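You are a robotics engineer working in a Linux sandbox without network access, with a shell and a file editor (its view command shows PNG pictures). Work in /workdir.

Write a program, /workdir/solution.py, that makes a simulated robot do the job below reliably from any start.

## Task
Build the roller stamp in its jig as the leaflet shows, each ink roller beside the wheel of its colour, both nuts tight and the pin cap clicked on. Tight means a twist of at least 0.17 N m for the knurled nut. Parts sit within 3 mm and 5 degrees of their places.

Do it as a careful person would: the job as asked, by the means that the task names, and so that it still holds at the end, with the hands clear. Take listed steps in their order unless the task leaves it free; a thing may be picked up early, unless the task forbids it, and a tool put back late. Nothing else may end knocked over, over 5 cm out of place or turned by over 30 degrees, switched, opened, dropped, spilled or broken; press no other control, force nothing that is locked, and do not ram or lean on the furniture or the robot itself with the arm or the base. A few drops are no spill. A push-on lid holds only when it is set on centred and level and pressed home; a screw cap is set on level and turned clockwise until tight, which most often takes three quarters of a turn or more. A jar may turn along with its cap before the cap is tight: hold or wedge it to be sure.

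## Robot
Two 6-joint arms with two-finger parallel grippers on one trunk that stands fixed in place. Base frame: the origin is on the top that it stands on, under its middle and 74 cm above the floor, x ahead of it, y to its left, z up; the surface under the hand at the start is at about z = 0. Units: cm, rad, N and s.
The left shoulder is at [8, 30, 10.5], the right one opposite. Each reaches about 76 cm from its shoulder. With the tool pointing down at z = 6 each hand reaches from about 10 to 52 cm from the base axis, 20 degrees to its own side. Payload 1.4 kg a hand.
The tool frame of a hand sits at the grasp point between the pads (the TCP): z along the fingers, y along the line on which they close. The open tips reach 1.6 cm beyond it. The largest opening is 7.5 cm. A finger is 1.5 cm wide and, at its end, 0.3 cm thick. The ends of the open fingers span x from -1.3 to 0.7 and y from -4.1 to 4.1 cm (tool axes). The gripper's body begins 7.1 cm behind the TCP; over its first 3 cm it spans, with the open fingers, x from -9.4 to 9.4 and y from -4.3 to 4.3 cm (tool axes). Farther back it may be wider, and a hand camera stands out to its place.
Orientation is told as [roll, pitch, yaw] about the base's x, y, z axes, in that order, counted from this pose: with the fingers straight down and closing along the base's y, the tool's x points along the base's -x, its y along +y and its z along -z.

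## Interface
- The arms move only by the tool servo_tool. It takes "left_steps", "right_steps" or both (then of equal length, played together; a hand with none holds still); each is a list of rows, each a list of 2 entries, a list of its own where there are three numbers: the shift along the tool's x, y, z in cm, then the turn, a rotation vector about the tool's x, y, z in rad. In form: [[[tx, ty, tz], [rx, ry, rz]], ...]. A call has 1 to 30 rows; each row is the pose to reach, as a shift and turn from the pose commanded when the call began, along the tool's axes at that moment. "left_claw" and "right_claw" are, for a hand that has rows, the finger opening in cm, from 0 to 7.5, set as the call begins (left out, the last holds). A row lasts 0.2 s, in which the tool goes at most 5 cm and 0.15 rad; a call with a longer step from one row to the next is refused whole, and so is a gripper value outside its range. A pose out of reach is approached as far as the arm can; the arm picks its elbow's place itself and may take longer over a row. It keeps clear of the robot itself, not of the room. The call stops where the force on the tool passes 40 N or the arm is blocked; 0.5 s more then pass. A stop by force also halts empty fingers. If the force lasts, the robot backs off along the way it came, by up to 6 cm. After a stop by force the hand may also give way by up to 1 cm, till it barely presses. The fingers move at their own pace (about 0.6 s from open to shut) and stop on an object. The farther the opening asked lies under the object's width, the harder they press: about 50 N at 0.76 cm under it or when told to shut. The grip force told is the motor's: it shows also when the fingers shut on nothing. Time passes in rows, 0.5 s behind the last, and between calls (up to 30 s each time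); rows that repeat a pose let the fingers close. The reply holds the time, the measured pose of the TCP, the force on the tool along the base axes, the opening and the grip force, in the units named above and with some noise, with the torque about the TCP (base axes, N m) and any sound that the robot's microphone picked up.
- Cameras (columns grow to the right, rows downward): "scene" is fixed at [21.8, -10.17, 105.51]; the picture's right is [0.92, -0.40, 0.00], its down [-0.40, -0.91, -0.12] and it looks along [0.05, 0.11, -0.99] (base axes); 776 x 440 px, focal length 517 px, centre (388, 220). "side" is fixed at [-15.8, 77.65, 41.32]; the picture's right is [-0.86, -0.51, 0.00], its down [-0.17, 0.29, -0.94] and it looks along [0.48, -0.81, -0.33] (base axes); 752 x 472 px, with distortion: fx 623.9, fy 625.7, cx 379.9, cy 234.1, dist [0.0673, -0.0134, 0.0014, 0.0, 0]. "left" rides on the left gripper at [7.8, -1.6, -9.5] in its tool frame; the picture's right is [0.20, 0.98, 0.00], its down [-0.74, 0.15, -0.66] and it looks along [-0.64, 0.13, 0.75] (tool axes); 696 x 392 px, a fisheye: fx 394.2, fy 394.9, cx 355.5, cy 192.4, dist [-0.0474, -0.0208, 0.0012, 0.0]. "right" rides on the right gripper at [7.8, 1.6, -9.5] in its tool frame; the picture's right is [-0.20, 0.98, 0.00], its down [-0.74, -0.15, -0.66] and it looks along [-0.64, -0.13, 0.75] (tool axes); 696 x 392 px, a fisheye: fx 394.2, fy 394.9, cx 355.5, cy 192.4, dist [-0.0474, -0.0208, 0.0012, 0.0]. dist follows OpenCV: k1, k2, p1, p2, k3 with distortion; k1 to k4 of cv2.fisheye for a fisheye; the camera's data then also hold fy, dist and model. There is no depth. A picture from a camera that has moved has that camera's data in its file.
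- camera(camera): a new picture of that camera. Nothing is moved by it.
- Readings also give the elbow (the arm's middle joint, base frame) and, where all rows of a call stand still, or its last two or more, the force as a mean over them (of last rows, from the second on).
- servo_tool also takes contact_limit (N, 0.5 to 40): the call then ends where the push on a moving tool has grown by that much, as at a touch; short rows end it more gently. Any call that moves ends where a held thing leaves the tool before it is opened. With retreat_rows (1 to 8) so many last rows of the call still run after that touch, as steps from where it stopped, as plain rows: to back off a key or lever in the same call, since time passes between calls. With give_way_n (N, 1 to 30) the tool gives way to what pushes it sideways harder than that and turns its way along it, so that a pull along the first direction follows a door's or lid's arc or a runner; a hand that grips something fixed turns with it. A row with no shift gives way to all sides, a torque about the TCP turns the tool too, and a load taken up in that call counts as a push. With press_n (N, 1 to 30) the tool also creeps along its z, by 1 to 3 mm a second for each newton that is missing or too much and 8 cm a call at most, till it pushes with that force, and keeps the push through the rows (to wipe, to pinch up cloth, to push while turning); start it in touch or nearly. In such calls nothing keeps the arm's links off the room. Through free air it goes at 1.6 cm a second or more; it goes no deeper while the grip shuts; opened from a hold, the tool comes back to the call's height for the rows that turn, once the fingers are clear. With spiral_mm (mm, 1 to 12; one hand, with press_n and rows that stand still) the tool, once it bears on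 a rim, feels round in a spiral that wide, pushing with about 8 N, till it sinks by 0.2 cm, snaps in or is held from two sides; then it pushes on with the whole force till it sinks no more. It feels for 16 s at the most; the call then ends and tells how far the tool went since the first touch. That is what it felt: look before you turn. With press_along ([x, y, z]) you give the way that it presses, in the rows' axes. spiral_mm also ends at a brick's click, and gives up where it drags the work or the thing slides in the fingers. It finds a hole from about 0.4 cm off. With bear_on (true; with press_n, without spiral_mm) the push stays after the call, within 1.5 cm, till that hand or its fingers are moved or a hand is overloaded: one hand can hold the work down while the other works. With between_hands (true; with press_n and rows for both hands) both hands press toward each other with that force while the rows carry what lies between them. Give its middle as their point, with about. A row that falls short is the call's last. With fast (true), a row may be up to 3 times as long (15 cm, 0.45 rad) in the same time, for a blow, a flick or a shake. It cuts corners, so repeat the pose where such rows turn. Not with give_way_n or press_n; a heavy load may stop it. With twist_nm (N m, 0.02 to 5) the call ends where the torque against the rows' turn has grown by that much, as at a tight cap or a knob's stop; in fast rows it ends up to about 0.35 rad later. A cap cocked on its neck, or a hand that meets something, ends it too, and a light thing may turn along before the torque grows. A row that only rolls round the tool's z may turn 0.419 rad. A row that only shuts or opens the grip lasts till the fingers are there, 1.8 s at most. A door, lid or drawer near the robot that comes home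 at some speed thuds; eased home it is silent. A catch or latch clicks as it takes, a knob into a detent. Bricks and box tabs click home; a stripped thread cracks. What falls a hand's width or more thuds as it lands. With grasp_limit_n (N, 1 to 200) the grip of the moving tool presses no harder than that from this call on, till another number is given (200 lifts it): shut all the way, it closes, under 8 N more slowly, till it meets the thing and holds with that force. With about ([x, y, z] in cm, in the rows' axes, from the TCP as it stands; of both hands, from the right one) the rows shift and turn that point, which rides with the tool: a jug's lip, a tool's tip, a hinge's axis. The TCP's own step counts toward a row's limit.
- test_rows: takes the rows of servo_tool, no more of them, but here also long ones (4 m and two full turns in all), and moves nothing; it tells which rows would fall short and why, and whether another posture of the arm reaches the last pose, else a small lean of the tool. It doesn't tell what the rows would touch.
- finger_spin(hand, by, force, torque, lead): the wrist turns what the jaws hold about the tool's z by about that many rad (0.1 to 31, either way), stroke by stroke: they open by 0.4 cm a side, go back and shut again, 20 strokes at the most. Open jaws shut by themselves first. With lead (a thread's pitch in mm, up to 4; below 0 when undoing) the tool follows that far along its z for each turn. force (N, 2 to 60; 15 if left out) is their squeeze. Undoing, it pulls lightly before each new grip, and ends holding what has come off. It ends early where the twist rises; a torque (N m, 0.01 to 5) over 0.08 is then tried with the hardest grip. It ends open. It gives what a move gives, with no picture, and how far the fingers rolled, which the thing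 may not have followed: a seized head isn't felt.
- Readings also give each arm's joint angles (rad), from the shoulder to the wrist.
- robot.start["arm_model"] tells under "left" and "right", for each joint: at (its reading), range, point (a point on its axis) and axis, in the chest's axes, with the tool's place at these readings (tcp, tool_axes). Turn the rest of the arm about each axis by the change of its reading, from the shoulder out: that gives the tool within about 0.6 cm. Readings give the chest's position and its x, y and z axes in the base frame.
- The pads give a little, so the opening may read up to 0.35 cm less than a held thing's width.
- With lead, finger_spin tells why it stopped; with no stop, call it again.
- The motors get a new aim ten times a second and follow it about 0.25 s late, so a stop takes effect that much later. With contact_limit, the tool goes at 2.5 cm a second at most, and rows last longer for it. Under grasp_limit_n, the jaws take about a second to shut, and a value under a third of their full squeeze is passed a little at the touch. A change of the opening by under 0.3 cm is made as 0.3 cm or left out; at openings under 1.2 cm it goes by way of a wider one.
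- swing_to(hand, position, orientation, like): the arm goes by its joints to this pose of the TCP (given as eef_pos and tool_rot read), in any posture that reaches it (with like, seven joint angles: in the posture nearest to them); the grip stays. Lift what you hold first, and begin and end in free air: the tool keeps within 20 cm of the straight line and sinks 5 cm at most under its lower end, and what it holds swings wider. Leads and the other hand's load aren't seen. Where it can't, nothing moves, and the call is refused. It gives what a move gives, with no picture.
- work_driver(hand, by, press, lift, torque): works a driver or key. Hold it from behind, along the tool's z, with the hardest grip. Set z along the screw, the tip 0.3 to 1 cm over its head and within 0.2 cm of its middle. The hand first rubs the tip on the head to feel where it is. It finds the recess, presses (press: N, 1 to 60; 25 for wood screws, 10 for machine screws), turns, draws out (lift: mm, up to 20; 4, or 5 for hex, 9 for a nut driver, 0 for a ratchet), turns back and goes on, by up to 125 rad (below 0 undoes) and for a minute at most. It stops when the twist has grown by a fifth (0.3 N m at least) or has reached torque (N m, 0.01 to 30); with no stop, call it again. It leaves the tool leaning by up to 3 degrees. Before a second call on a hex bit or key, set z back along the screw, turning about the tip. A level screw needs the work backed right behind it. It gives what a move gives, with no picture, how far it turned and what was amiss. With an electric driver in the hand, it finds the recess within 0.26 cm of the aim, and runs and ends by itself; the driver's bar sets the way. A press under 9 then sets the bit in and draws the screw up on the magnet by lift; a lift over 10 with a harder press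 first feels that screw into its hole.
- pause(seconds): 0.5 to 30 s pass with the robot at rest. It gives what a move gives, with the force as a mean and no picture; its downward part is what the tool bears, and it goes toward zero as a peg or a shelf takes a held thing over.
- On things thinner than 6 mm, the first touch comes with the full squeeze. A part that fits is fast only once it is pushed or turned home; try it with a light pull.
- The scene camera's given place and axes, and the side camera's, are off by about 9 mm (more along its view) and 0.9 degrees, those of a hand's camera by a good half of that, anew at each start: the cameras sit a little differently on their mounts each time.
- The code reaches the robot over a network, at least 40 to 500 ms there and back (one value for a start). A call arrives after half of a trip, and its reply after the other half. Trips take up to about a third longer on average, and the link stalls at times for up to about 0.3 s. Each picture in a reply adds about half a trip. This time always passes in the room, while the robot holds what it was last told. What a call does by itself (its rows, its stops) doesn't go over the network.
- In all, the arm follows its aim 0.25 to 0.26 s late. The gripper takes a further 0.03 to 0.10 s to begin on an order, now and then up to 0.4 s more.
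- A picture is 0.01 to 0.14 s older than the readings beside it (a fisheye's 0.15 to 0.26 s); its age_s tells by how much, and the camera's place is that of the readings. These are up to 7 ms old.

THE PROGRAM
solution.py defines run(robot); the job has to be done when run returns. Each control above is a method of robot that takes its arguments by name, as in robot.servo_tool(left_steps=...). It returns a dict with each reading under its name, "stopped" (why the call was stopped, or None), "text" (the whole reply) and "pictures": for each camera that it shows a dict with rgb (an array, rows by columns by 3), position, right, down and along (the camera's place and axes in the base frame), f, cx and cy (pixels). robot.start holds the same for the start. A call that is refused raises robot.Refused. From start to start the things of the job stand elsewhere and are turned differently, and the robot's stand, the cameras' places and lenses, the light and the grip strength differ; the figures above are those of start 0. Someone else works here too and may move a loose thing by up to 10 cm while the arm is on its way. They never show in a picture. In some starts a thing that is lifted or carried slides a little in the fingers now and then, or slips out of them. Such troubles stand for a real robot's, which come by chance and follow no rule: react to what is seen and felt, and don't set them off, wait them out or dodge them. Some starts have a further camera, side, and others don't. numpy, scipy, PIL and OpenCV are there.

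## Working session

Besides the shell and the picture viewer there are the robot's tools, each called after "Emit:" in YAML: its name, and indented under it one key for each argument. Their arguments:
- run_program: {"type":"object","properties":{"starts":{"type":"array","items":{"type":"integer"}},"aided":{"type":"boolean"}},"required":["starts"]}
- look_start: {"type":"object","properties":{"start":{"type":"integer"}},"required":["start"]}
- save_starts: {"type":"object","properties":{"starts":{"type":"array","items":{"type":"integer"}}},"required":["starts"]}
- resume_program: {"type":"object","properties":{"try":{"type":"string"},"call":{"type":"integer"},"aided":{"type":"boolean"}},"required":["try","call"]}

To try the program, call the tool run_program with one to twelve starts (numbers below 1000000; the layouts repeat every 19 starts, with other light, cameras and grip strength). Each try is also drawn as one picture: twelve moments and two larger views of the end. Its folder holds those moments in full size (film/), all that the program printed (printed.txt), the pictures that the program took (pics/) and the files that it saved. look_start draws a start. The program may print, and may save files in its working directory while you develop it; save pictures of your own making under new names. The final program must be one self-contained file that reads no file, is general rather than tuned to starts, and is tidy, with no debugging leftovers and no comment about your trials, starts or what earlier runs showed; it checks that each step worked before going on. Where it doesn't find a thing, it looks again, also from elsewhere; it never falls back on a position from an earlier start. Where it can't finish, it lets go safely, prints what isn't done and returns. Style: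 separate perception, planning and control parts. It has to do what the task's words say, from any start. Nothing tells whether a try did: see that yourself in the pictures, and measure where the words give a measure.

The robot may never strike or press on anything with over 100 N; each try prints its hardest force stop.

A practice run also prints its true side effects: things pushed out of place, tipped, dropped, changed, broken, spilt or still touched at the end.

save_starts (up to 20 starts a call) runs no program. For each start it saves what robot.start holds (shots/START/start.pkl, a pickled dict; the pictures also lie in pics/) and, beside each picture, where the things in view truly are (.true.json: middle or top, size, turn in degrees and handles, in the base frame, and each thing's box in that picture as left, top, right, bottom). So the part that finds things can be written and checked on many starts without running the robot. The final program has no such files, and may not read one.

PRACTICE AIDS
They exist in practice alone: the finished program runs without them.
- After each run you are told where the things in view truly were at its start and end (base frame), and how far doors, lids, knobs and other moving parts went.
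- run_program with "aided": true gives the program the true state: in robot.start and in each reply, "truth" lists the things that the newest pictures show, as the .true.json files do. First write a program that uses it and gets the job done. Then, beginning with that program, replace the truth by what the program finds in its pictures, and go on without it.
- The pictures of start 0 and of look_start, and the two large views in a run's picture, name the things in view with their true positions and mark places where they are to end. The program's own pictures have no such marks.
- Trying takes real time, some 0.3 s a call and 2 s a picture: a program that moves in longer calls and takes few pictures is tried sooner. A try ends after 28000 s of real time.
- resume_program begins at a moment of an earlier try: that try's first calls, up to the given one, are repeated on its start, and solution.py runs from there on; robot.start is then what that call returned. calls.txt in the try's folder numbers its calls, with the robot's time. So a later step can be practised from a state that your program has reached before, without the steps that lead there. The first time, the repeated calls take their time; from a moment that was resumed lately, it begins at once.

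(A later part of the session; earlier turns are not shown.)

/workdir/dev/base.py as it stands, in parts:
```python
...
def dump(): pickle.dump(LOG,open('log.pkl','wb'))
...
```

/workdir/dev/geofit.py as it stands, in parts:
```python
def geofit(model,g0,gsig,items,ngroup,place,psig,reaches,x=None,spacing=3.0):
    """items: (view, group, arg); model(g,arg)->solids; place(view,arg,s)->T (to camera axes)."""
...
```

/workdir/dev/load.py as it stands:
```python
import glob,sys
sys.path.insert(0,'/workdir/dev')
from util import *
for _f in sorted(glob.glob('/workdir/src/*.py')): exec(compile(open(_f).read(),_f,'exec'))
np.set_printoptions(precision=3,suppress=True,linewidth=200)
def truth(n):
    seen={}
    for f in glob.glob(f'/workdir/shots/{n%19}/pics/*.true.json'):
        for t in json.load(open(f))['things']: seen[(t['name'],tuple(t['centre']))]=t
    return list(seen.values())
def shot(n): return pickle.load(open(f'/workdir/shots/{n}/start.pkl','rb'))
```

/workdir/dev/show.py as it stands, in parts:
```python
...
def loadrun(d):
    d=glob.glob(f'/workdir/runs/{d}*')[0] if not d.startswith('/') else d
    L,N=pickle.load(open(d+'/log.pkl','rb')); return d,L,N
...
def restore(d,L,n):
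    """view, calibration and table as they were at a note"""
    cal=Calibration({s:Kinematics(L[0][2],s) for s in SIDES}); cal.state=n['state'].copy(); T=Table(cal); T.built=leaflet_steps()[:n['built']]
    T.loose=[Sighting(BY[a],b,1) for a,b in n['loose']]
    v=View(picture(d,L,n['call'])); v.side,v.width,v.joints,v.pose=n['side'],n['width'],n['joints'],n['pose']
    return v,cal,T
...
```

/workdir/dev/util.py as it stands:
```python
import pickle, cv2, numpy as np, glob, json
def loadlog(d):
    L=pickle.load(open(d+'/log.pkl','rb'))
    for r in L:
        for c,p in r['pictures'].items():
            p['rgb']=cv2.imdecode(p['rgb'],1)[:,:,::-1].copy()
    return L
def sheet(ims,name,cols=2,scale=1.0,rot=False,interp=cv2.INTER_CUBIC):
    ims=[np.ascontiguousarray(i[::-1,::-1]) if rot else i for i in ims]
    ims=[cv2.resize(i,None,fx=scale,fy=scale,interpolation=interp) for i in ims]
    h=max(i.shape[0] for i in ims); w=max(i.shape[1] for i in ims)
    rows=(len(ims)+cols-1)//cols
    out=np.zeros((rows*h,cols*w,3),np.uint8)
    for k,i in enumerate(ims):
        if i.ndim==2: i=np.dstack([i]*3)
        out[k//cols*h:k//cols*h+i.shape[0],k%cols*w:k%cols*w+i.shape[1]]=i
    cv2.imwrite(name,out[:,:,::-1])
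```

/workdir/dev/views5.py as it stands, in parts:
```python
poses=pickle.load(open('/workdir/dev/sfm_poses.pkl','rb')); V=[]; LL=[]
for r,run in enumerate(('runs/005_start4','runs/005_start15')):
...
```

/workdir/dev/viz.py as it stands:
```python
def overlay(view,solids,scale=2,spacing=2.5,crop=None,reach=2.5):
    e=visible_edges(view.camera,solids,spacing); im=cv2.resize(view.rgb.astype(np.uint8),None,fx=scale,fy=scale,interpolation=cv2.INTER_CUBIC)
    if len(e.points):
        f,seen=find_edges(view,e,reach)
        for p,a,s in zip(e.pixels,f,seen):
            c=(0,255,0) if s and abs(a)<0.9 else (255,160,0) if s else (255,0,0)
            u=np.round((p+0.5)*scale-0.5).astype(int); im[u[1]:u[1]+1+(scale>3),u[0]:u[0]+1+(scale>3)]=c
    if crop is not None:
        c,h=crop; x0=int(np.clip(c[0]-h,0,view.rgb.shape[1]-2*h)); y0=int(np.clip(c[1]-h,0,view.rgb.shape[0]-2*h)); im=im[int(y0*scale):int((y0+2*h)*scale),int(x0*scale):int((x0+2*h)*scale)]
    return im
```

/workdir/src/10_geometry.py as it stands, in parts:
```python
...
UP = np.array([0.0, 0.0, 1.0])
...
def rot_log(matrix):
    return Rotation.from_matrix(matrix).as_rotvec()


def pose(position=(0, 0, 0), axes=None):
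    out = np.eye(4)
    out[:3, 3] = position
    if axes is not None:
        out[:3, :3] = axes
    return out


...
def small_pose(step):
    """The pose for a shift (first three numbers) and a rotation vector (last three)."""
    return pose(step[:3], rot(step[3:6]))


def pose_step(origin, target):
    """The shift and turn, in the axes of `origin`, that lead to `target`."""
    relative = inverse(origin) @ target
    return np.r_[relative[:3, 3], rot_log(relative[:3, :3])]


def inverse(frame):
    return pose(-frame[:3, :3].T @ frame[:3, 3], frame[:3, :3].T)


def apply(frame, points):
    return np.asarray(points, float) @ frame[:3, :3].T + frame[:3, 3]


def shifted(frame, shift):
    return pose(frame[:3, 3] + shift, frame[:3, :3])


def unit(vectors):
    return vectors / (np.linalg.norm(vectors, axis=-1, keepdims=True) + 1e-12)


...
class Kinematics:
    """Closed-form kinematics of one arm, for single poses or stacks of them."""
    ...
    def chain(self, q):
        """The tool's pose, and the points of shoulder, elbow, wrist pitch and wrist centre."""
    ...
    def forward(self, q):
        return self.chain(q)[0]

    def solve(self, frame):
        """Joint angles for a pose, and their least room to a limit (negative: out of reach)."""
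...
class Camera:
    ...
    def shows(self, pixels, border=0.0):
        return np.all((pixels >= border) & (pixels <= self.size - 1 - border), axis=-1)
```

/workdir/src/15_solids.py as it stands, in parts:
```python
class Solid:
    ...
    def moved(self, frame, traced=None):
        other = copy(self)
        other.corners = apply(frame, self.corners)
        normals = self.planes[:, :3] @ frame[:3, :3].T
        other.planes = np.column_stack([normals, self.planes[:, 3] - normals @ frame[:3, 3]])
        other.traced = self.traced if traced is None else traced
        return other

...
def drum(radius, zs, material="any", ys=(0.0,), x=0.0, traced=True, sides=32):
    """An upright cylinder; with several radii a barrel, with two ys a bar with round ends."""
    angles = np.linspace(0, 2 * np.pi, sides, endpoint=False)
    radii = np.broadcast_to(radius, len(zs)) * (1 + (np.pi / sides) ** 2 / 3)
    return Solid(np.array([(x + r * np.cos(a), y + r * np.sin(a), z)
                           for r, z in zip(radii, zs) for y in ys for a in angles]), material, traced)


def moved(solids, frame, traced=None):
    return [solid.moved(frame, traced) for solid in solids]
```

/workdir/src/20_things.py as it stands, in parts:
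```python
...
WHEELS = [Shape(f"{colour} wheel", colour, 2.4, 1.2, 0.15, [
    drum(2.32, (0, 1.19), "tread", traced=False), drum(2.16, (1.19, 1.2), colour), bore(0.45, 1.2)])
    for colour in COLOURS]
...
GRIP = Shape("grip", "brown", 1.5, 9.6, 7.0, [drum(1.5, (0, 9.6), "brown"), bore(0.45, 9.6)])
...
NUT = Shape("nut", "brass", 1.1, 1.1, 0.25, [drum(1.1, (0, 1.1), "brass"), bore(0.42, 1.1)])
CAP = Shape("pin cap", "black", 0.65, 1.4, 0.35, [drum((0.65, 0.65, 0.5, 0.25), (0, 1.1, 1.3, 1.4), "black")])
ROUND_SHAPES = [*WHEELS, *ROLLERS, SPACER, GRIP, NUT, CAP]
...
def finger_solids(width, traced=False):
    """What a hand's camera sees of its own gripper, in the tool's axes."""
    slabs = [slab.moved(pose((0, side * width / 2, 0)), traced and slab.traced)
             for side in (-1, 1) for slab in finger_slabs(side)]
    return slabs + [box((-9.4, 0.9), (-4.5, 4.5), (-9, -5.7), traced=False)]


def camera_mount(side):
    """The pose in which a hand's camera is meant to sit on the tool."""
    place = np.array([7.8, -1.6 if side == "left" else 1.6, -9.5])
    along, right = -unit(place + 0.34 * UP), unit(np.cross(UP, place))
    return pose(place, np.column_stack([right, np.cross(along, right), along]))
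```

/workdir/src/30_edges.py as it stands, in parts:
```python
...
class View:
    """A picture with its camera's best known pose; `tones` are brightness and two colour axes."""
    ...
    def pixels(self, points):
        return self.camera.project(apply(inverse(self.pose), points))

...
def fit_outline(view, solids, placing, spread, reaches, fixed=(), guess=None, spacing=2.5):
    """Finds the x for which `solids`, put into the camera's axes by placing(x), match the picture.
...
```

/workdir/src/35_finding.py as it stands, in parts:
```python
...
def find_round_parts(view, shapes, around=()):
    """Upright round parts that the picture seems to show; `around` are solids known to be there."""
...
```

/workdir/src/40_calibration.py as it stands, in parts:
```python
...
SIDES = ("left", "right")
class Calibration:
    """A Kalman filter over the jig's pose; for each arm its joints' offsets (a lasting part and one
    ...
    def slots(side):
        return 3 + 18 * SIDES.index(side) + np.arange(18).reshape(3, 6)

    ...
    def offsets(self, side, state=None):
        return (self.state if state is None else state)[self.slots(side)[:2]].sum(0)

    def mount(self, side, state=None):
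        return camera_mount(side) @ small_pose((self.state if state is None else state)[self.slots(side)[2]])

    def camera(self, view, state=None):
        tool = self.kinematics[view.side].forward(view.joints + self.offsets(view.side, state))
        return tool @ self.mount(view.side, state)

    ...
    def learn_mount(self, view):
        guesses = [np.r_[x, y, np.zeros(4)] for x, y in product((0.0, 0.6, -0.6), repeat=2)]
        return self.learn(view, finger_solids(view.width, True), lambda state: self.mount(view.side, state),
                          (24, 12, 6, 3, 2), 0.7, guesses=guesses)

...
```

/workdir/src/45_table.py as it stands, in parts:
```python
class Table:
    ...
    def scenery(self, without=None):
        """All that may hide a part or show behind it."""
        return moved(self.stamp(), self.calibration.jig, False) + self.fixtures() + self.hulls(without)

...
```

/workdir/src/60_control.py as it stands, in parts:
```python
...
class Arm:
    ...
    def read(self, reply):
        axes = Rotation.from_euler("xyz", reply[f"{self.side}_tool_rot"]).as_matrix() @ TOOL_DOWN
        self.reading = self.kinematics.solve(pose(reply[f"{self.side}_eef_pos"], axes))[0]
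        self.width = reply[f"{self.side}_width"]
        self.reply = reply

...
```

View /tmp/a.png

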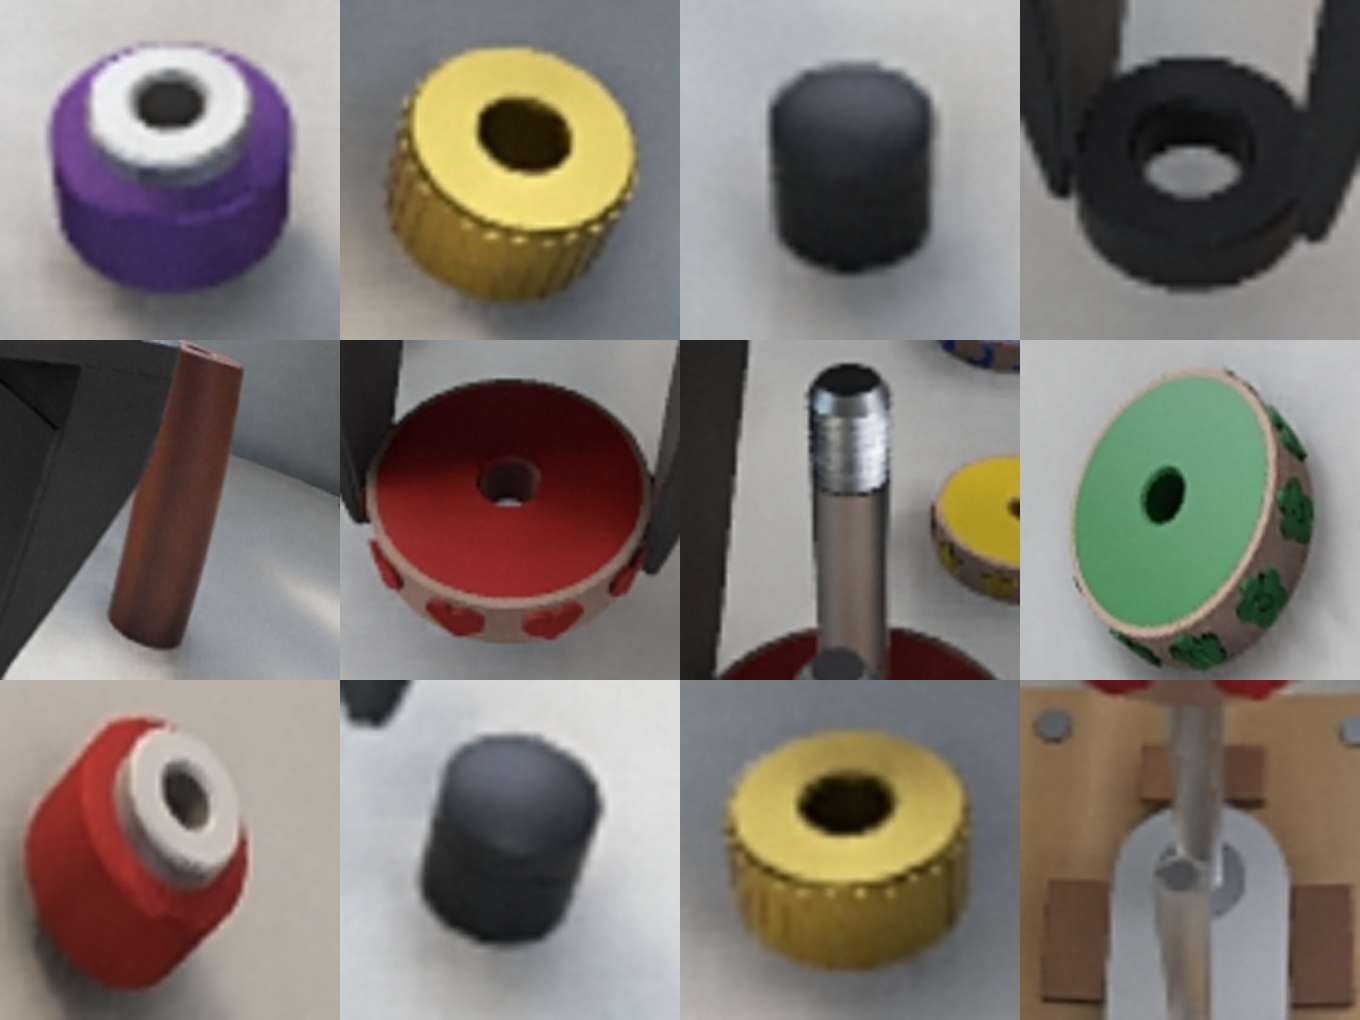

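```bash
cd /workdir && cat > dev/geo_parts.py <<'E'
__name__='x'; exec(open('/workdir/dev/show.py').read()); exec(open('/workdir/dev/geofit.py').read())
d,L,N=loadrun('008'); n=[n for n in N if n['tag']=='jig'][-1]; _,cal,T=restore(d,L,n)
views=[]
for m in N:
    if m['tag'] in('jig','part'):
        v,_,_=restore(d,L,m); st=cal.state.copy(); st[cal.slots(v.side)[1]]=0
        if m['tag']=='part': v.pose=cal.camera(v,st)
        views.append(v)
L6=loadlog('/workdir/runs/006_start15'); last=None
for r in L6:
    if 'left_width' in r: last=r
    for c,p in r['pictures'].items():
        if c in SIDES and r is not L6[0]:
            v=View(p); v.side=c; v.width=last[c+'_width']; v.joints=cal.kinematics[c].solve(v.camera.told@inverse(camera_mount(c)))[0]
            st=cal.state.copy(); st[cal.slots(c)[1]]=0; v.pose=cal.camera(v,st)
            if abs(v.pose[2,2])>0.5: views.append(v)
print(len(views))
T.loose=[]; found=[]
for v in views:
    own=moved(finger_solids(v.width),inverse(cal.mount(v.side))); v.fixed=own+moved(T.scenery(),inverse(v.pose))
    for p in find_round_parts(v,ROUND_SHAPES,moved(v.fixed,v.pose)):
        if p.score>0.7 and np.linalg.norm(p.pose[:3,3]-v.pose[:3,3])<(32 if p.shape in WHEELS+[GRIP] else 24): found.append((v,p))
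pickle.dump([(v,p.shape.name,p.pose) for v,p in found],open('/tmp/found.pkl','wb')) if 0 else None
models={
 'spacer':(lambda g,a:[drum(g[0],(0,g[1]),'black'),drum(0.45,(0.7,0.71),traced=False)],[0.92,0.7]),
 'wheel':(lambda g,a:[drum(g[0],(0,1.19),'tread'),drum(g[1],(1.19,1.2),a),drum(g[2],(1.2,1.21),'bore')],[2.3,2.16,0.45]),
 'roller':(lambda g,a:[drum((g[0],g[1],g[1],g[0]),(g[2],g[3],1.9-g[3],1.9-g[2]),a),drum(g[4],(0,g[6]),'hub'),drum(g[5],(g[6],g[6]+0.01),'bore')],[1.05,1.2,0.3,0.45,0.8,0.35,1.9]),
 'nut':(lambda g,a:[drum(g[0],(0,g[1]),'brass'),drum(g[2],(g[1],g[1]+0.01),'bore')],[1.1,1.1,0.42]),
 'cap':(lambda g,a:[drum((g[0],g[0],g[0]*0.7,g[0]*0.3),(0,g[1],g[1]+0.6*g[2],g[1]+g[2]),'black')],[0.65,1.15,0.2]),
 'grip':(lambda g,a:[drum((g[0],g[1],g[2],g[1],g[0]),np.linspace(0,9.6,5),'brown')],[1.3,1.45,1.5])}
ims=[]
for key,(model,g0) in models.items():
    items=[(v,k,(p.shape.material,)) for k,(v,p) in enumerate([f for f in found if key in f[1].shape.name])]; P=[p.pose for v,p in found if key in p.shape.name]
    class A(tuple):
        def __repr__(s): return s[0]
    items=[(v,k,A((a[0],k))) for v,k,a in items]
    print(key,len(items))
    if not items: continue
    place=lambda v,a,s:inverse(v.pose)@shifted(P[a[1]],s)
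    import io,contextlib
    with contextlib.redirect_stdout(io.StringIO()) as o: x,sd=geofit(lambda g,a:model(g,a[0]),np.array(g0),np.full(len(g0),0.2),items,len(items),place,[0.5,0.5,0.06],(5,3,2,2,1.5),spacing=2.0)
    print(o.getvalue().split('\n')[-3:-1],'\n',x[:len(g0)],sd[:len(g0)],'z',x[len(g0)+2::3].round(2))
    for v,k,a in sorted(items,key=lambda i:np.linalg.norm(P[i[1]][:3,3]-i[0].pose[:3,3]))[:2]:
        h={'grip':110,'wheel':70}.get(key,42); ims.append(cv2.resize(overlay(v,moved(model(x[:len(g0)],a[0]),place(v,a,x[len(g0)+3*k:][:3]))+v.fixed,170/h,2.0,(v.pixels(P[k][:3,3]+UP*(4.8 if key=='grip' else 0.6)),h)),(340,340)))
sheet(ims,'/tmp/a.png',4)
E
time python3 dev/geo_parts.py
```

```text
41
spacer 21
['1.5 1186 0.134 0.885', 'per solid [(0, 1186, 0.02, 0.13)]'] 
 [0.971 0.554] [0.004 0.013] z [ 0.    0.    0.01  0.    0.01  0.   -0.    0.01  0.    0.01 -0.    0.01  0.01 -0.   -0.02 -0.   -0.01  0.   -0.02 -0.    0.  ]
wheel 21
['1.5 2719 0.2 0.846', 'per solid [(0, 1056, 0.15, 0.57), (1, 1489, 0.01, 0.12), (2, 174, -0.02, 0.22)]'] 
 [2.246 2.103 0.424] [0.005 0.003 0.006] z [-0.   -0.03  0.01 -0.05  0.02  0.02  0.01  0.01  0.02  0.02 -0.   -0.    0.   -0.04 -0.01  0.   -0.   -0.05 -0.    0.01  0.  ]
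roller 15
['1.5 1249 0.195 0.89', 'per solid [(0, 700, 0.03, 0.17), (1, 291, -0.0, 0.24), (2, 258, -0.01, 0.23)]'] 
 [1.038 1.147 0.318 0.418 0.776 0.321 1.827] [0.159 0.005 0.113 0.009 0.006 0.005 0.009] z [ 0.01  0.01  0.01  0.01  0.01  0.01 -0.    0.03 -0.01 -0.01 -0.05  0.    0.04 -0.02 -0.02]
nut 4
['1.5 366 0.208 0.943', 'per solid [(0, 308, 0.02, 0.22), (1, 58, 0.01, 0.1)]'] 
 [1.151 1.084 0.422] [0.008 0.022 0.009] z [ 0.   -0.01  0.    0.  ]
cap 9
['1.5 429 0.147 0.923', 'per solid [(0, 429, 0.03, 0.15)]'] 
 [0.672 1.117 0.2  ] [0.005 0.021 0.2  ] z [ 0.    0.    0.01 -0.02 -0.    0.01  0.   -0.02  0.  ]
grip 5
['1.5 506 0.106 0.958', 'per solid [(0, 506, -0.0, 0.11)]'] 
 [1.365 1.45  1.365] [0.008 0.2   0.014] z [ 0.   -0.01  0.02 -0.01 -0.02]
real	0m23.586s
user	0m24.039s
sys	0m1.334s
```

View /tmp/a.png

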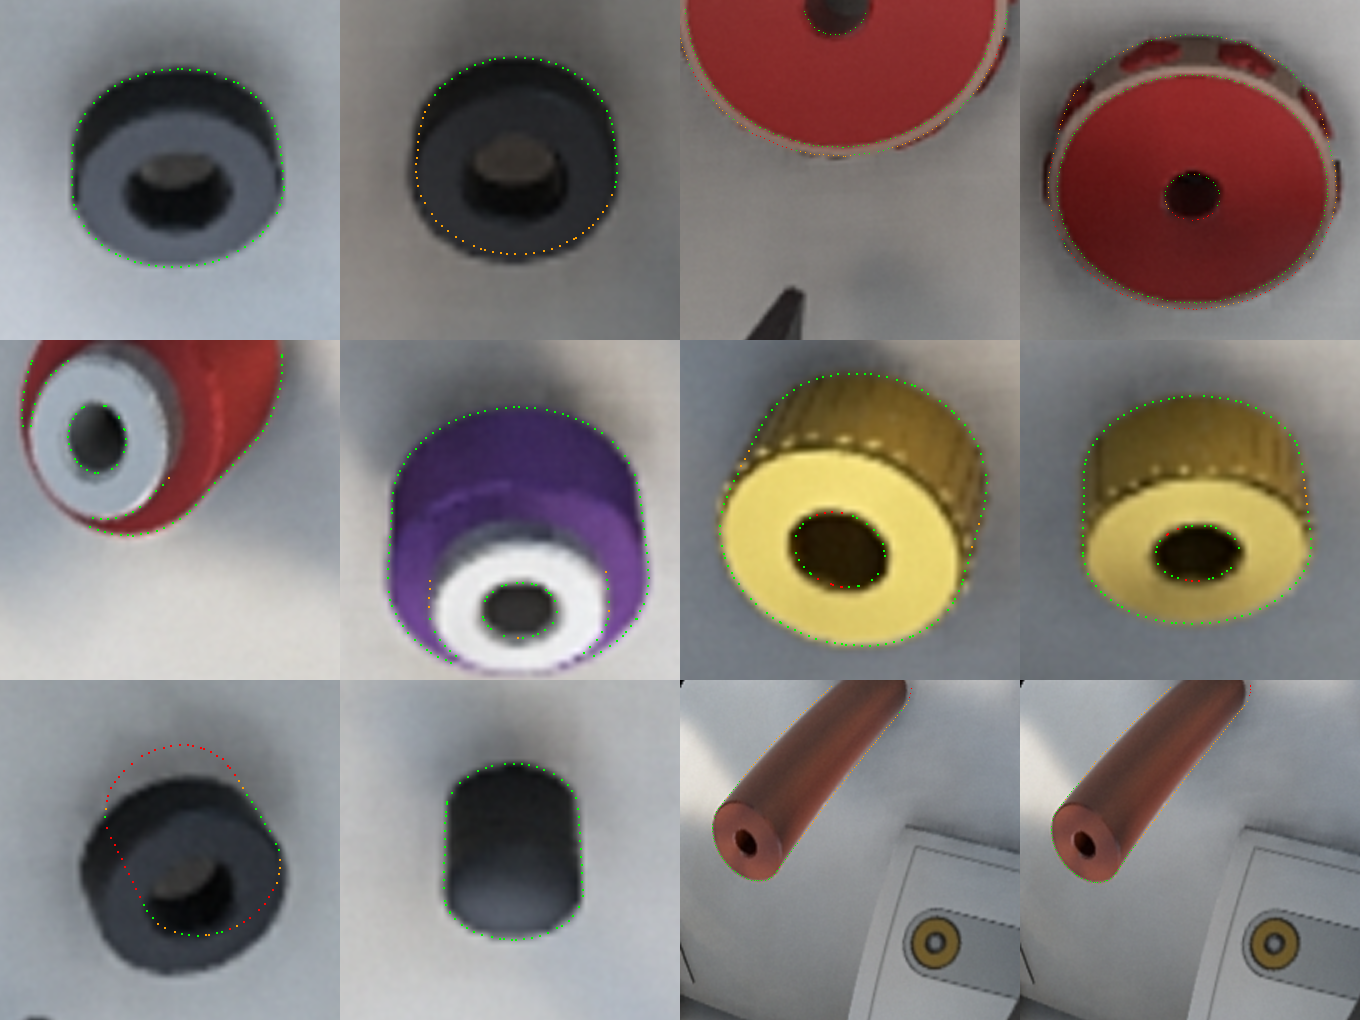

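```bash
cd /workdir && cat > dev/landmarks.py <<'E'
src=open('/workdir/dev/geo_parts.py').read().split("pickle.dump")[0].replace("(32 if p.shape in WHEELS+[GRIP] else 24)","45").replace("if abs(v.pose[2,2])>0.5: ","")
exec(src)
def name(t): return t['name'].replace(' picture','').replace(' ink','').replace(' ring','').replace('wooden ','')
tr=truth(15); obs=[]
for v,p in found:
    c=[np.array(t['centre']) for t in tr if name(t)==p.shape.name and np.linalg.norm(p.pose[:2,3]-t['centre'][:2])<2.0]
    if not c or p.shape is GRIP: continue
    zc=p.shape.height if p.shape in WHEELS else p.shape.height/2
    ray=unit(p.pose[:3,3]+UP*zc-v.pose[:3,3]); sp=np.eye(3)*0.5**2
    f=fit_outline(v,p.shape.solids,lambda x:inverse(v.pose)@shifted(p.pose,x),sp*4,(5,3,2,1.5),v.fixed,spacing=1.5)
    if f.support<0.7 or f.count<25: continue
    loc=apply(inverse(v.pose),p.pose[:3,3]+f.x+UP*zc)
    obs.append((v.side,views.index(v),v.joints,loc,np.r_[c[0][:2],zc],p.shape.name))
pickle.dump((obs,cal.state,L[0][2]),open('/tmp/obs.pkl','wb')); print(len(obs))
E
python3 dev/landmarks.py; cat > /tmp/b.py <<'E'
exec(open('/workdir/dev/load.py').read()); from scipy.optimize import least_squares
obs,st,start=pickle.load(open('/tmp/obs.pkl','rb')); cal=Calibration({s:Kinematics(start,s) for s in SIDES}); cal.state=st
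for side in SIDES:
    O=[o for o in obs if o[0]==side]; Q=np.array([o[2] for o in O]); loc=np.array([o[3] for o in O]); P=np.array([o[4] for o in O]); K=cal.kinematics[side]
    print(side,len(O),len({o[1] for o in O}),'ekf',100*cal.offsets(side),st[cal.slots(side)[2]])
    def cam(x):
        tool,pts=K.chain(Q); sw=K.hand*Q[:,0]; u=np.stack([np.cos(sw),np.sin(sw),0*sw],1); r=lambda p:np.sum((p-K.base)*u,1)
        e,w,t,s=r(pts[:,1]),r(pts[:,2]),r((tool@pose((-2,0,-9)))[:,:3,3]),r(pts[:,0]); off=np.tile(x[:6],(len(Q),1))
        off[:,1]+=x[12]*((1.2*(e-s)+1.3*(w-s)+0.75*(t-s))/100-0.6); off[:,2]+=x[13]*((0.8*(w-e)+0.75*(t-e))/40-0.9); off[:,3]+=x[14]*(t-w)/10
        return K.forward(Q+off)@cal.mount(side)@small_pose(x[6:12])
    def res(x,sag):
        C=cam(x); l=np.einsum('nji,nj->ni',C[:,:3,:3],P-C[:,:3,3]); d=np.linalg.norm(l,axis=1,keepdims=True)
        return np.r_[((unit(l)-unit(loc))*d/np.hypot(0.05,0.002*d)).ravel(),x[:6]/0.04,x[6:9]/0.03,x[9:12]/0.002,x[12:]/sag]
    for sag in (1e-5,0.03):
        r=least_squares(res,np.zeros(15),args=(sag,),loss='soft_l1'); C=cam(r.x); l=np.einsum('nji,nj->ni',C[:,:3,:3],P-C[:,:3,3]); ratio=np.linalg.norm(l,axis=1)/np.linalg.norm(loc,axis=1)
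        print(' rms',np.sqrt(np.mean(r.fun[:-15]**2)*1.5).round(2),100*r.x[:6],r.x[6:12],100*r.x[12:])
        print('  true size / model',{k:(round(float(np.median(ratio[m])),3),round(float(np.std(ratio[m])),3),int(m.sum())) for k in('wheel','roller','spacer') for m in [np.array([k in o[5] for o in O])&(np.linalg.norm(l,axis=1)<28)] if m.any()})
E
python3 /tmp/b.py
```

```text
47
208
left 81 18 ekf [ 0.988 -1.585  3.406 -0.233  1.608  3.103] [-0.046  0.012 -0.657 -0.014  0.001 -0.002]
 rms 1.63 [-0.657  1.343 -0.789  1.808  1.443  0.811] [ 0.104  0.119  0.044  0.001  0.001 -0.011] [0. 0. 0.]
  true size / model {'wheel': (0.995, 0.004, 14), 'roller': (1.0, 0.004, 6), 'spacer': (0.97, 0.009, 8)}
 rms 1.52 [-0.787  0.443  0.114  1.19   1.458  0.848] [ 0.06   0.07   0.035  0.003  0.    -0.009] [0.398 1.332 2.106]
  true size / model {'wheel': (0.991, 0.005, 14), 'roller': (1.001, 0.003, 6), 'spacer': (0.97, 0.009, 8)}
right 127 26 ekf [ 0.567 -0.382  2.592  0.12  -1.208 -1.47 ] [ 0.315 -0.665 -0.202 -0.009 -0.002  0.003]
 rms 1.26 [-0.679  2.627 -0.631  1.419 -1.715 -2.651] [-0.057  0.381 -0.08   0.001 -0.002  0.001] [-0.  0.  0.]
  true size / model {'roller': (0.997, 0.009, 29), 'spacer': (0.979, 0.014, 29)}
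 rms 1.13 [-1.183  2.333 -1.697  2.162 -2.162 -3.297] [-0.043  0.03   0.003 -0.002 -0.003  0.   ] [-1.191  1.247  0.919]
  true size / model {'roller': (0.996, 0.008, 29), 'spacer': (0.979, 0.014, 29)}
```

```bash
cd /workdir && cat >> dev/landmarks.py <<'E'
from scipy.optimize import least_squares
for k,v in enumerate(views):
    O=[o for o in obs if o[1]==k]
    if len(O)<5: continue
    loc=np.array([o[3] for o in O]); P=np.array([o[4] for o in O])
    def res(x):
        l=apply(inverse(v.pose@small_pose(x)),P); d=np.linalg.norm(l,axis=1,keepdims=True); return ((unit(l)-unit(loc))*d).ravel()
    r=least_squares(res,np.zeros(6),loss='soft_l1',f_scale=0.05); C=v.pose@small_pose(r.x); sd=np.sqrt(np.diag(np.linalg.inv(r.jac.T@r.jac)))*0.04
    own=moved(finger_solids(v.width),inverse(cal.mount(v.side)))
    f=fit_outline(v,T.JIG,lambda x:inverse(C)@pose((34,3,0))@small_pose(x),np.diag([.5,.5,.5,.03,.03,.03])**2,(8,4,2,1.5),own)
    print(k,v.side,len(O),'rms %.3f'%np.sqrt(np.mean(r.fun**2)*1.5),'cam',C[:3,3].round(1),'vs ekf',(C-v.pose)[:3,3].round(2),(100*rot_log(C[:3,:3]@v.pose[:3,:3].T)).round(1),'sd',sd[:3].max().round(2),'| jig',f.x[:3].round(2),(100*f.x[3:]).round(1),'%.2f/%d'%(f.support,f.count))
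E
python3 dev/landmarks.py
```

```text
47
208
0 left 5 rms 0.027 cam [17.5 16.6 26.7] vs ekf [-0.12 -0.51  0.49] [1.  0.1 2.5] sd 0.29 | jig [-0.18  0.1   0.33] [0.9 0.2 0.2] 0.84/664
1 left 5 rms 0.016 cam [16.   0.1 25.3] vs ekf [ 0.37 -0.64  0.2 ] [0.3 0.2 2.9] sd 0.17 | jig [-0.15 -0.1   0.18] [0.1 1.3 0.3] 0.84/839
2 left 5 rms 0.021 cam [32.1 20.7 25.8] vs ekf [ 0.74 -0.48  0.47] [ 0.9  0.3 -0.1] sd 0.31 | jig [0.03 0.07 0.26] [ 0.9  0.3 -0.6] 0.95/588
3 left 5 rms 0.025 cam [22.9 11.3 25.3] vs ekf [ 0.63 -0.42  0.17] [ 0.1  0.4 -0.1] sd 0.23 | jig [-0.05 -0.07  0.12] [ 0.3  0.8 -0.1] 0.78/693
10 left 8 rms 0.028 cam [ 14.  -17.8  15.9] vs ekf [ 0.87 -0.02 -0.24] [0.8 0.2 0.5] sd 0.1 | jig [-0.12 -0.18  0.08] [-0.6  0.4 -0.3] 0.83/121
11 left 6 rms 0.023 cam [ 14.2 -17.8  13.4] vs ekf [ 0.89  0.03 -0.25] [0.7 0.3 0.4] sd 0.09 | jig [-0.07 -0.11 -0.03] [-0.4  0.   0.2] 0.94/47
18 right 6 rms 0.024 cam [ 15.9 -24.8  22.9] vs ekf [ 0.66 -0.03  0.2 ] [ 1.7  0.2 -0.4] sd 0.23 | jig [-0.09 -0.11  0.22] [0.7 0.7 0.2] 0.88/484
19 right 7 rms 0.025 cam [ 15.8 -24.7  23. ] vs ekf [0.62 0.03 0.26] [ 1.3  0.2 -0.4] sd 0.23 | jig [-0.1  -0.12  0.18] [0.4 0.6 0.2] 0.88/465
20 right 7 rms 0.025 cam [ 15.8 -24.8  23. ] vs ekf [ 0.64 -0.01  0.24] [ 1.5  0.2 -0.4] sd 0.22 | jig [-0.11 -0.14  0.22] [0.5 0.7 0.2] 0.85/371
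21 right 7 rms 0.024 cam [ 15.8 -24.8  22.9] vs ekf [ 0.59 -0.02  0.21] [ 1.6 -0.  -0.2] sd 0.22 | jig [-0.09 -0.08  0.23] [0.7 0.6 0.1] 0.85/273
22 right 7 rms 0.025 cam [ 15.8 -24.8  22.9] vs ekf [ 0.59 -0.04  0.2 ] [ 1.6  0.1 -0.3] sd 0.22 | jig [-0.06 -0.06  0.2 ] [0.8 0.3 0.3] 0.77/177
23 right 9 rms 0.034 cam [ 15.8 -24.5  23.1] vs ekf [0.6  0.33 0.4 ] [ 0.1  0.4 -0.6] sd 0.11 | jig [ 0.01 -0.05 -0.08] [-0.2  1.   0. ] 0.99/71
24 left 6 rms 0.015 cam [15.6 12.4 23.9] vs ekf [0.79 0.03 0.48] [-0.9  0.3 -0.5] sd 0.15 | jig [-0.21  0.1   0.25] [0.1 1.6 0.1] 0.83/686
31 right 7 rms 0.028 cam [ 14.1 -24.2  22.7] vs ekf [ 0.58 -0.16  0.29] [1.4 0.3 0.9] sd 0.18 | jig [-0.09 -0.07  0.19] [0.7 0.3 0.5] 0.89/448
32 left 7 rms 0.032 cam [15.8 19.2 18.8] vs ekf [ 0.75 -0.12  0.46] [-0.1 -0.1  0.5] sd 0.09 | jig [-0.21  0.15  0.26] [ 0.3  1.1 -0.2] 0.82/465
35 right 7 rms 0.023 cam [ 11.5 -16.8  20.7] vs ekf [0.71 0.   0.49] [0.  0.7 0.1] sd 0.17 | jig [-0.17 -0.15  0.11] [-0.1  1.1  0.3] 0.85/423
36 right 5 rms 0.016 cam [ 11.5 -16.7  12.2] vs ekf [0.83 0.09 0.47] [-0.2  0.5  0.1] sd 0.14 | jig [-0.11 -0.14  0.03] [-0.4  0.9  0. ] 0.83/295
37 right 7 rms 0.025 cam [ 11.6 -16.6  19.3] vs ekf [0.76 0.06 0.4 ] [-0.   0.7  0. ] sd 0.16 | jig [-0.16 -0.15  0.1 ] [-0.2  1.   0.2] 0.84/402
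38 right 5 rms 0.023 cam [ 20.7 -17.5  19.8] vs ekf [ 0.62 -0.15  0.37] [ 0.8 -0.2  0.2] sd 0.28 | jig [-0.11 -0.14  0.22] [0.3 0.2 0.1] 0.89/617
39 right 6 rms 0.035 cam [ 21.1 -17.   12.3] vs ekf [0.77 0.01 0.42] [-0.1 -0.2  0.1] sd 0.11 | jig [-0.1  -0.14  0.04] [-0.5  0.3  0. ] 0.79/462
40 right 5 rms 0.017 cam [ 21.2 -17.2  18.9] vs ekf [ 0.63 -0.14  0.25] [ 0.9 -0.4  0.3] sd 0.26 | jig [-0.13 -0.16  0.26] [ 0.3 -0.1  0.2] 0.86/587
41 right 7 rms 0.024 cam [ 13.  -21.5  19.9] vs ekf [ 0.66 -0.05  0.39] [0.5 0.  0.1] sd 0.14 | jig [-0.12 -0.12  0.12] [0.  0.6 0.3] 0.91/319
42 right 5 rms 0.023 cam [ 12.4 -21.9  12. ] vs ekf [0.79 0.06 0.45] [ 0.1  0.1 -0. ] sd 0.14 | jig [-0.14 -0.12  0.04] [-0.1  0.9  0.7] 0.82/170
43 right 6 rms 0.027 cam [ 12.4 -21.9  19.3] vs ekf [ 0.69 -0.03  0.38] [0.5 0.2 0. ] sd 0.14 | jig [-0.08 -0.09  0.09] [0.  0.8 0.3] 0.90/267
```

```bash
cd /workdir && cat > dev/geo_all.py <<'E'
src=open('/workdir/dev/landmarks.py').read().split("from scipy")[0]
exec(src)
from scipy.optimize import least_squares
V=[]
for k,v in enumerate(views):
    O=[o for o in obs if o[1]==k]
    if 18<k<23 or len(O)<3: continue
    loc=np.array([o[3] for o in O]); P=np.array([o[4] for o in O]); p0=shifted(v.pose,[0.65,0,0.35])
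    def res(x):
        l=apply(inverse(p0@small_pose(x)),P); d=np.linalg.norm(l,axis=1,keepdims=True); return np.r_[((unit(l)-unit(loc))*d).ravel(),x*[.1,.1,.1,4,4,4]]
    v.pose=p0@small_pose(least_squares(res,np.zeros(6),loss='soft_l1',f_scale=0.05).x); V.append(v)
for m in N:
    if m['tag']=='jig' and m['side']=='right':
        v,c,_=restore(d,L,m)
        if not any(np.allclose(v.joints,w.joints) for w in V): v.pose=pose((34,3,0.15))@inverse(c.jig)@v.pose; V.append(v)
poses=pickle.load(open('/workdir/dev/sfm_poses.pkl','rb')); L5=loadlog('/workdir/runs/005_start15'); S5=pickle.load(open('/workdir/runs/005_start15/sfm.pkl','rb'))
for k,i in enumerate(S5['idx']):
    v=View(L5[i]['pictures']['left']); v.pose=pose((34,3,0.15))@poses[1][k]; v.side='left'; v.width=7.5; V.append(v)
for v in V:
    mount=cal.mount(v.side)
    if v.side=='right': c=Calibration(cal.kinematics); w=copy(views[18]); w.pose=w.camera.told; w.side='right'; c.learn_mount(w) if not hasattr(cal,'rm') else 0; cal.rm=getattr(cal,'rm',c.mount('right')); mount=cal.rm
    v.fixed=moved(finger_solids(v.width+0.06)+finger_solids(max(v.width-0.1,0)),inverse(mount))
print(len(V),pose_step(camera_mount('right'),cal.rm))
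D=lru_cache(None)(drum); B=lru_cache(None)(box)
parts=[(name(t),np.array(t['centre'])) for t in tr]
extra=[(h.name,np.median([p.pose[:3,3]+[0.65,0,0] for v,p in found if p.shape is h and np.linalg.norm(p.pose[:2,3]-c)<2],0)) for h,c in((NUT,(43.3,-14)),(NUT,(45.5,-7.5)),(CAP,(22.3,-17.6)))]
parts+=extra; print(extra)
G=dict(jx=34,jy=3,bx=3.93,by=10.38,bz=1.3,sx=2.99,sy=9.53,sr=.32,sz=1.4,k0=1.61,k1=2.77,ky0=3.79,ky1=6.14,e0=7.77,e1=9.02,ex=1.17,kz=1.67,pz=1.7,pw=1.57,ar=.39,at=12.25,pr=.29,pt=12.35,ch=.1,cz=.12,py=2.6,ay=6.2,
 wr=2.3,wd=2.15,wb=.44,wh=1.2,spr=.96,sph=.65,rr=1.2,rz=.43,rh=.8,rb=.34,rt=1.9,nr=1.18,nh=1.1,nb=.43,cr=.69,chh=1.15,g0=1.4,g1=1.46,g2=1.5,gh=9.6,lw=1.6,lz=1.6,lt=.4,lb=.45,lb2=.35)
keys=list(G); g0=np.r_[list(G.values()),np.array([c[:2] for _,c in parts]).ravel()]
gs=np.r_[[0.03,0.03]+[0.25]*(len(keys)-2),np.repeat([0.5 if n in('nut','pin cap') else 0.03 for n,_ in parts],2)]; gs[keys.index('ay')]=0.02
def model(g,a):
    p=type('P',(),dict(zip(keys,map(float,g)))); J=[B((-p.bx,p.bx),(-p.by,p.by),(0,p.bz),'wood'),D(p.pw,(p.bz,p.pz),'steel',(p.ay,-p.ay)),D(0.8,(1.6,2.0),ys=(6.2,),traced=False)]
    for y,r,t in((p.ay,p.ar,p.at),(p.py,p.pr,p.pt),(-p.ay,p.ar,p.at)): J.append(D((r,r,r-p.ch),(p.pz,t-p.cz,t),'rod',(y,),sides=16))
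    for e in(-1,1):
        J.append(B((-p.ex,p.ex),(p.e0*e,p.e1*e),(p.bz,p.kz),'stop'))
        for s in(-1,1): J+=[B((p.k0*s,p.k1*s),(p.ky0*e,p.ky1*e),(p.bz,p.kz),'stop'),D(p.sr,(p.bz,p.sz),'steel',(p.sy*e,),p.sx*s,sides=12)]
    S=moved(J,pose((p.jx,p.jy,0)))
    for (n,_),xy in zip(parts,g[len(keys):].reshape(-1,2)):
        c=n.split()[0]
        if 'wheel' in n: Q=[D(p.wr,(0,p.wh-.01),'tread',traced=False),D(p.wd,(p.wh-.01,p.wh),c),D(p.wb,(p.wh,p.wh+.01),'bore')]
        elif 'roller' in n: Q=[D((p.rr-.15,p.rr,p.rr,p.rr-.15),(p.rz-.12,p.rz,p.rt-p.rz,p.rt-p.rz+.12),c),D(p.rh,(0,p.rt),'hub'),D(p.rb,(p.rt,p.rt+.01),'bore')]
        elif n=='spacer': Q=[D(p.spr,(0,p.sph),'black')]
        elif n=='nut': Q=[D(p.nr,(0,p.nh),'brass'),D(p.nb,(p.nh,p.nh+.01),'bore')]
        elif n=='pin cap': Q=[D((p.cr,p.cr,p.cr*.7,p.cr*.3),(0,p.chh,p.chh+.12,p.chh+.2),'black')]
        elif n=='grip': Q=[D((p.g0,p.g1,p.g2,p.g1,p.g0),tuple(np.linspace(0,p.gh,5)),'brown')]
        else: Q=[D(p.lw,(p.lz-p.lt,p.lz),'steel',(6.2,-6.2)),B((-1.7,1.7),(-5,5),(0,1.2),traced=False)]+[D(r,(p.lz,p.lz+.01),'bore',(y,)) for y,r in((6.2,p.lb),(2.6,p.lb2),(-6.2,p.lb))]
        S+=moved(Q,pose((*xy,0)))
    return S
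x,sd=geofit(model,g0,gs,[(v,k,0) for k,v in enumerate(V)],len(V),lambda v,a,s:inverse(v.pose@small_pose(s)),[.4,.4,.4,.015,.015,.015],(6,4,3,2,2,1.5),spacing=3.0)
print(' '.join('%s=%.3f(%d)'%(k,a,1000*b) for k,a,b in zip(keys,x,sd))); print((x-g0)[len(keys):len(g0)].round(2))
for k,v in enumerate(V): v.pose=v.pose@small_pose(x[len(g0)+6*k:][:6])
pickle.dump([(v.side,getattr(v,'joints',None),v.pose,v.camera.told) for v in V],open('/tmp/poses.pkl','wb'))
S=model(x[:len(g0)],0); near=sorted(V,key=lambda v:np.linalg.norm(v.pose[:3,3]-[34,3,3])+100*(not v.camera.shows(v.pixels(np.array([34,3,1.])),60)))
sheet([overlay(v,moved(S,inverse(v.pose))+v.fixed,2.0) for v in near[:2]],'/tmp/a.png',1)
E
sed -i 's/print(.per solid.*$/print("per solid",[(int(o),float(np.median(r[own==o]).round(2)),float(np.median(np.abs(r[own==o])).round(2))) for o in sorted(set(own)) if o<16])/' dev/geofit.py
time python3 dev/geo_all.py
```

```text
47
208
80 [ 0.28  -0.618 -0.199 -0.004 -0.     0.001]
[('nut', array([ 43.553, -14.452,   0.   ])), ('nut', array([44.92 , -7.741,  0.   ])), ('pin cap', array([ 22.99 , -17.426,   0.   ]))]
6 60989 0.252 0.862
4 60533 0.218 0.902
3 60340 0.206 0.916
2 59254 0.196 0.936
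2 58951 0.193 0.94
1.5 57762 0.188 0.955
per solid [(0, -0.01, 0.15), (1, -0.09, 0.25), (3, 0.03, 0.25), (4, -0.03, 0.27), (5, -0.08, 0.28), (6, -0.08, 0.25), (7, -0.09, 0.24), (8, -0.14, 0.27), (9, -0.05, 0.21), (10, -0.07, 0.29), (11, 0.03, 0.25), (12, -0.01, 0.22), (13, 0.07, 0.36), (14, 0.05, 0.2), (15, -0.02, 0.33)]
jx=33.995(7) jy=2.998(7) bx=3.952(2) by=10.464(4) bz=1.138(5) sx=3.004(5) sy=9.598(6) sr=0.304(4) sz=1.317(10) k0=1.619(4) k1=2.767(3) ky0=3.830(6) ky1=6.168(5) e0=7.853(8) e1=9.076(5) ex=1.165(4) kz=1.561(5) pz=1.599(6) pw=1.599(3) ar=0.386(1) at=12.292(15) pr=0.284(1) pt=12.387(23) ch=0.097(14) cz=0.224(35) py=2.566(3) ay=6.248(3) wr=2.300(249) wd=2.144(2) wb=0.428(5) wh=1.146(7) spr=0.979(2) sph=0.591(6) rr=1.180(2) rz=0.351(5) rh=0.790(4) rb=0.325(4) rt=1.805(6) nr=1.181(5) nh=1.095(10) nb=-0.363(14) cr=0.682(3) chh=1.152(13) g0=1.395(2) g1=1.460(249) g2=1.500(249) gh=9.546(13) lw=1.634(5) lz=1.579(7) lt=0.023(12) lb=0.393(6) lb2=0.310(8)Traceback (most recent call last):
  File "/workdir/dev/geo_all.py", line 51, in <module>
    print(' '.join('%s=%.3f(%d)'%(k,a,1000*b) for k,a,b in zip(keys,x,sd))); print((x-g0)[len(keys):len(g0)].round(2))
                                                                                    ~^~~
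ValueError: operands could not be broadcast together with shapes (570,) (90,) 

real	1m30.874s
user	1m44.945s
sys	0m5.217s
```

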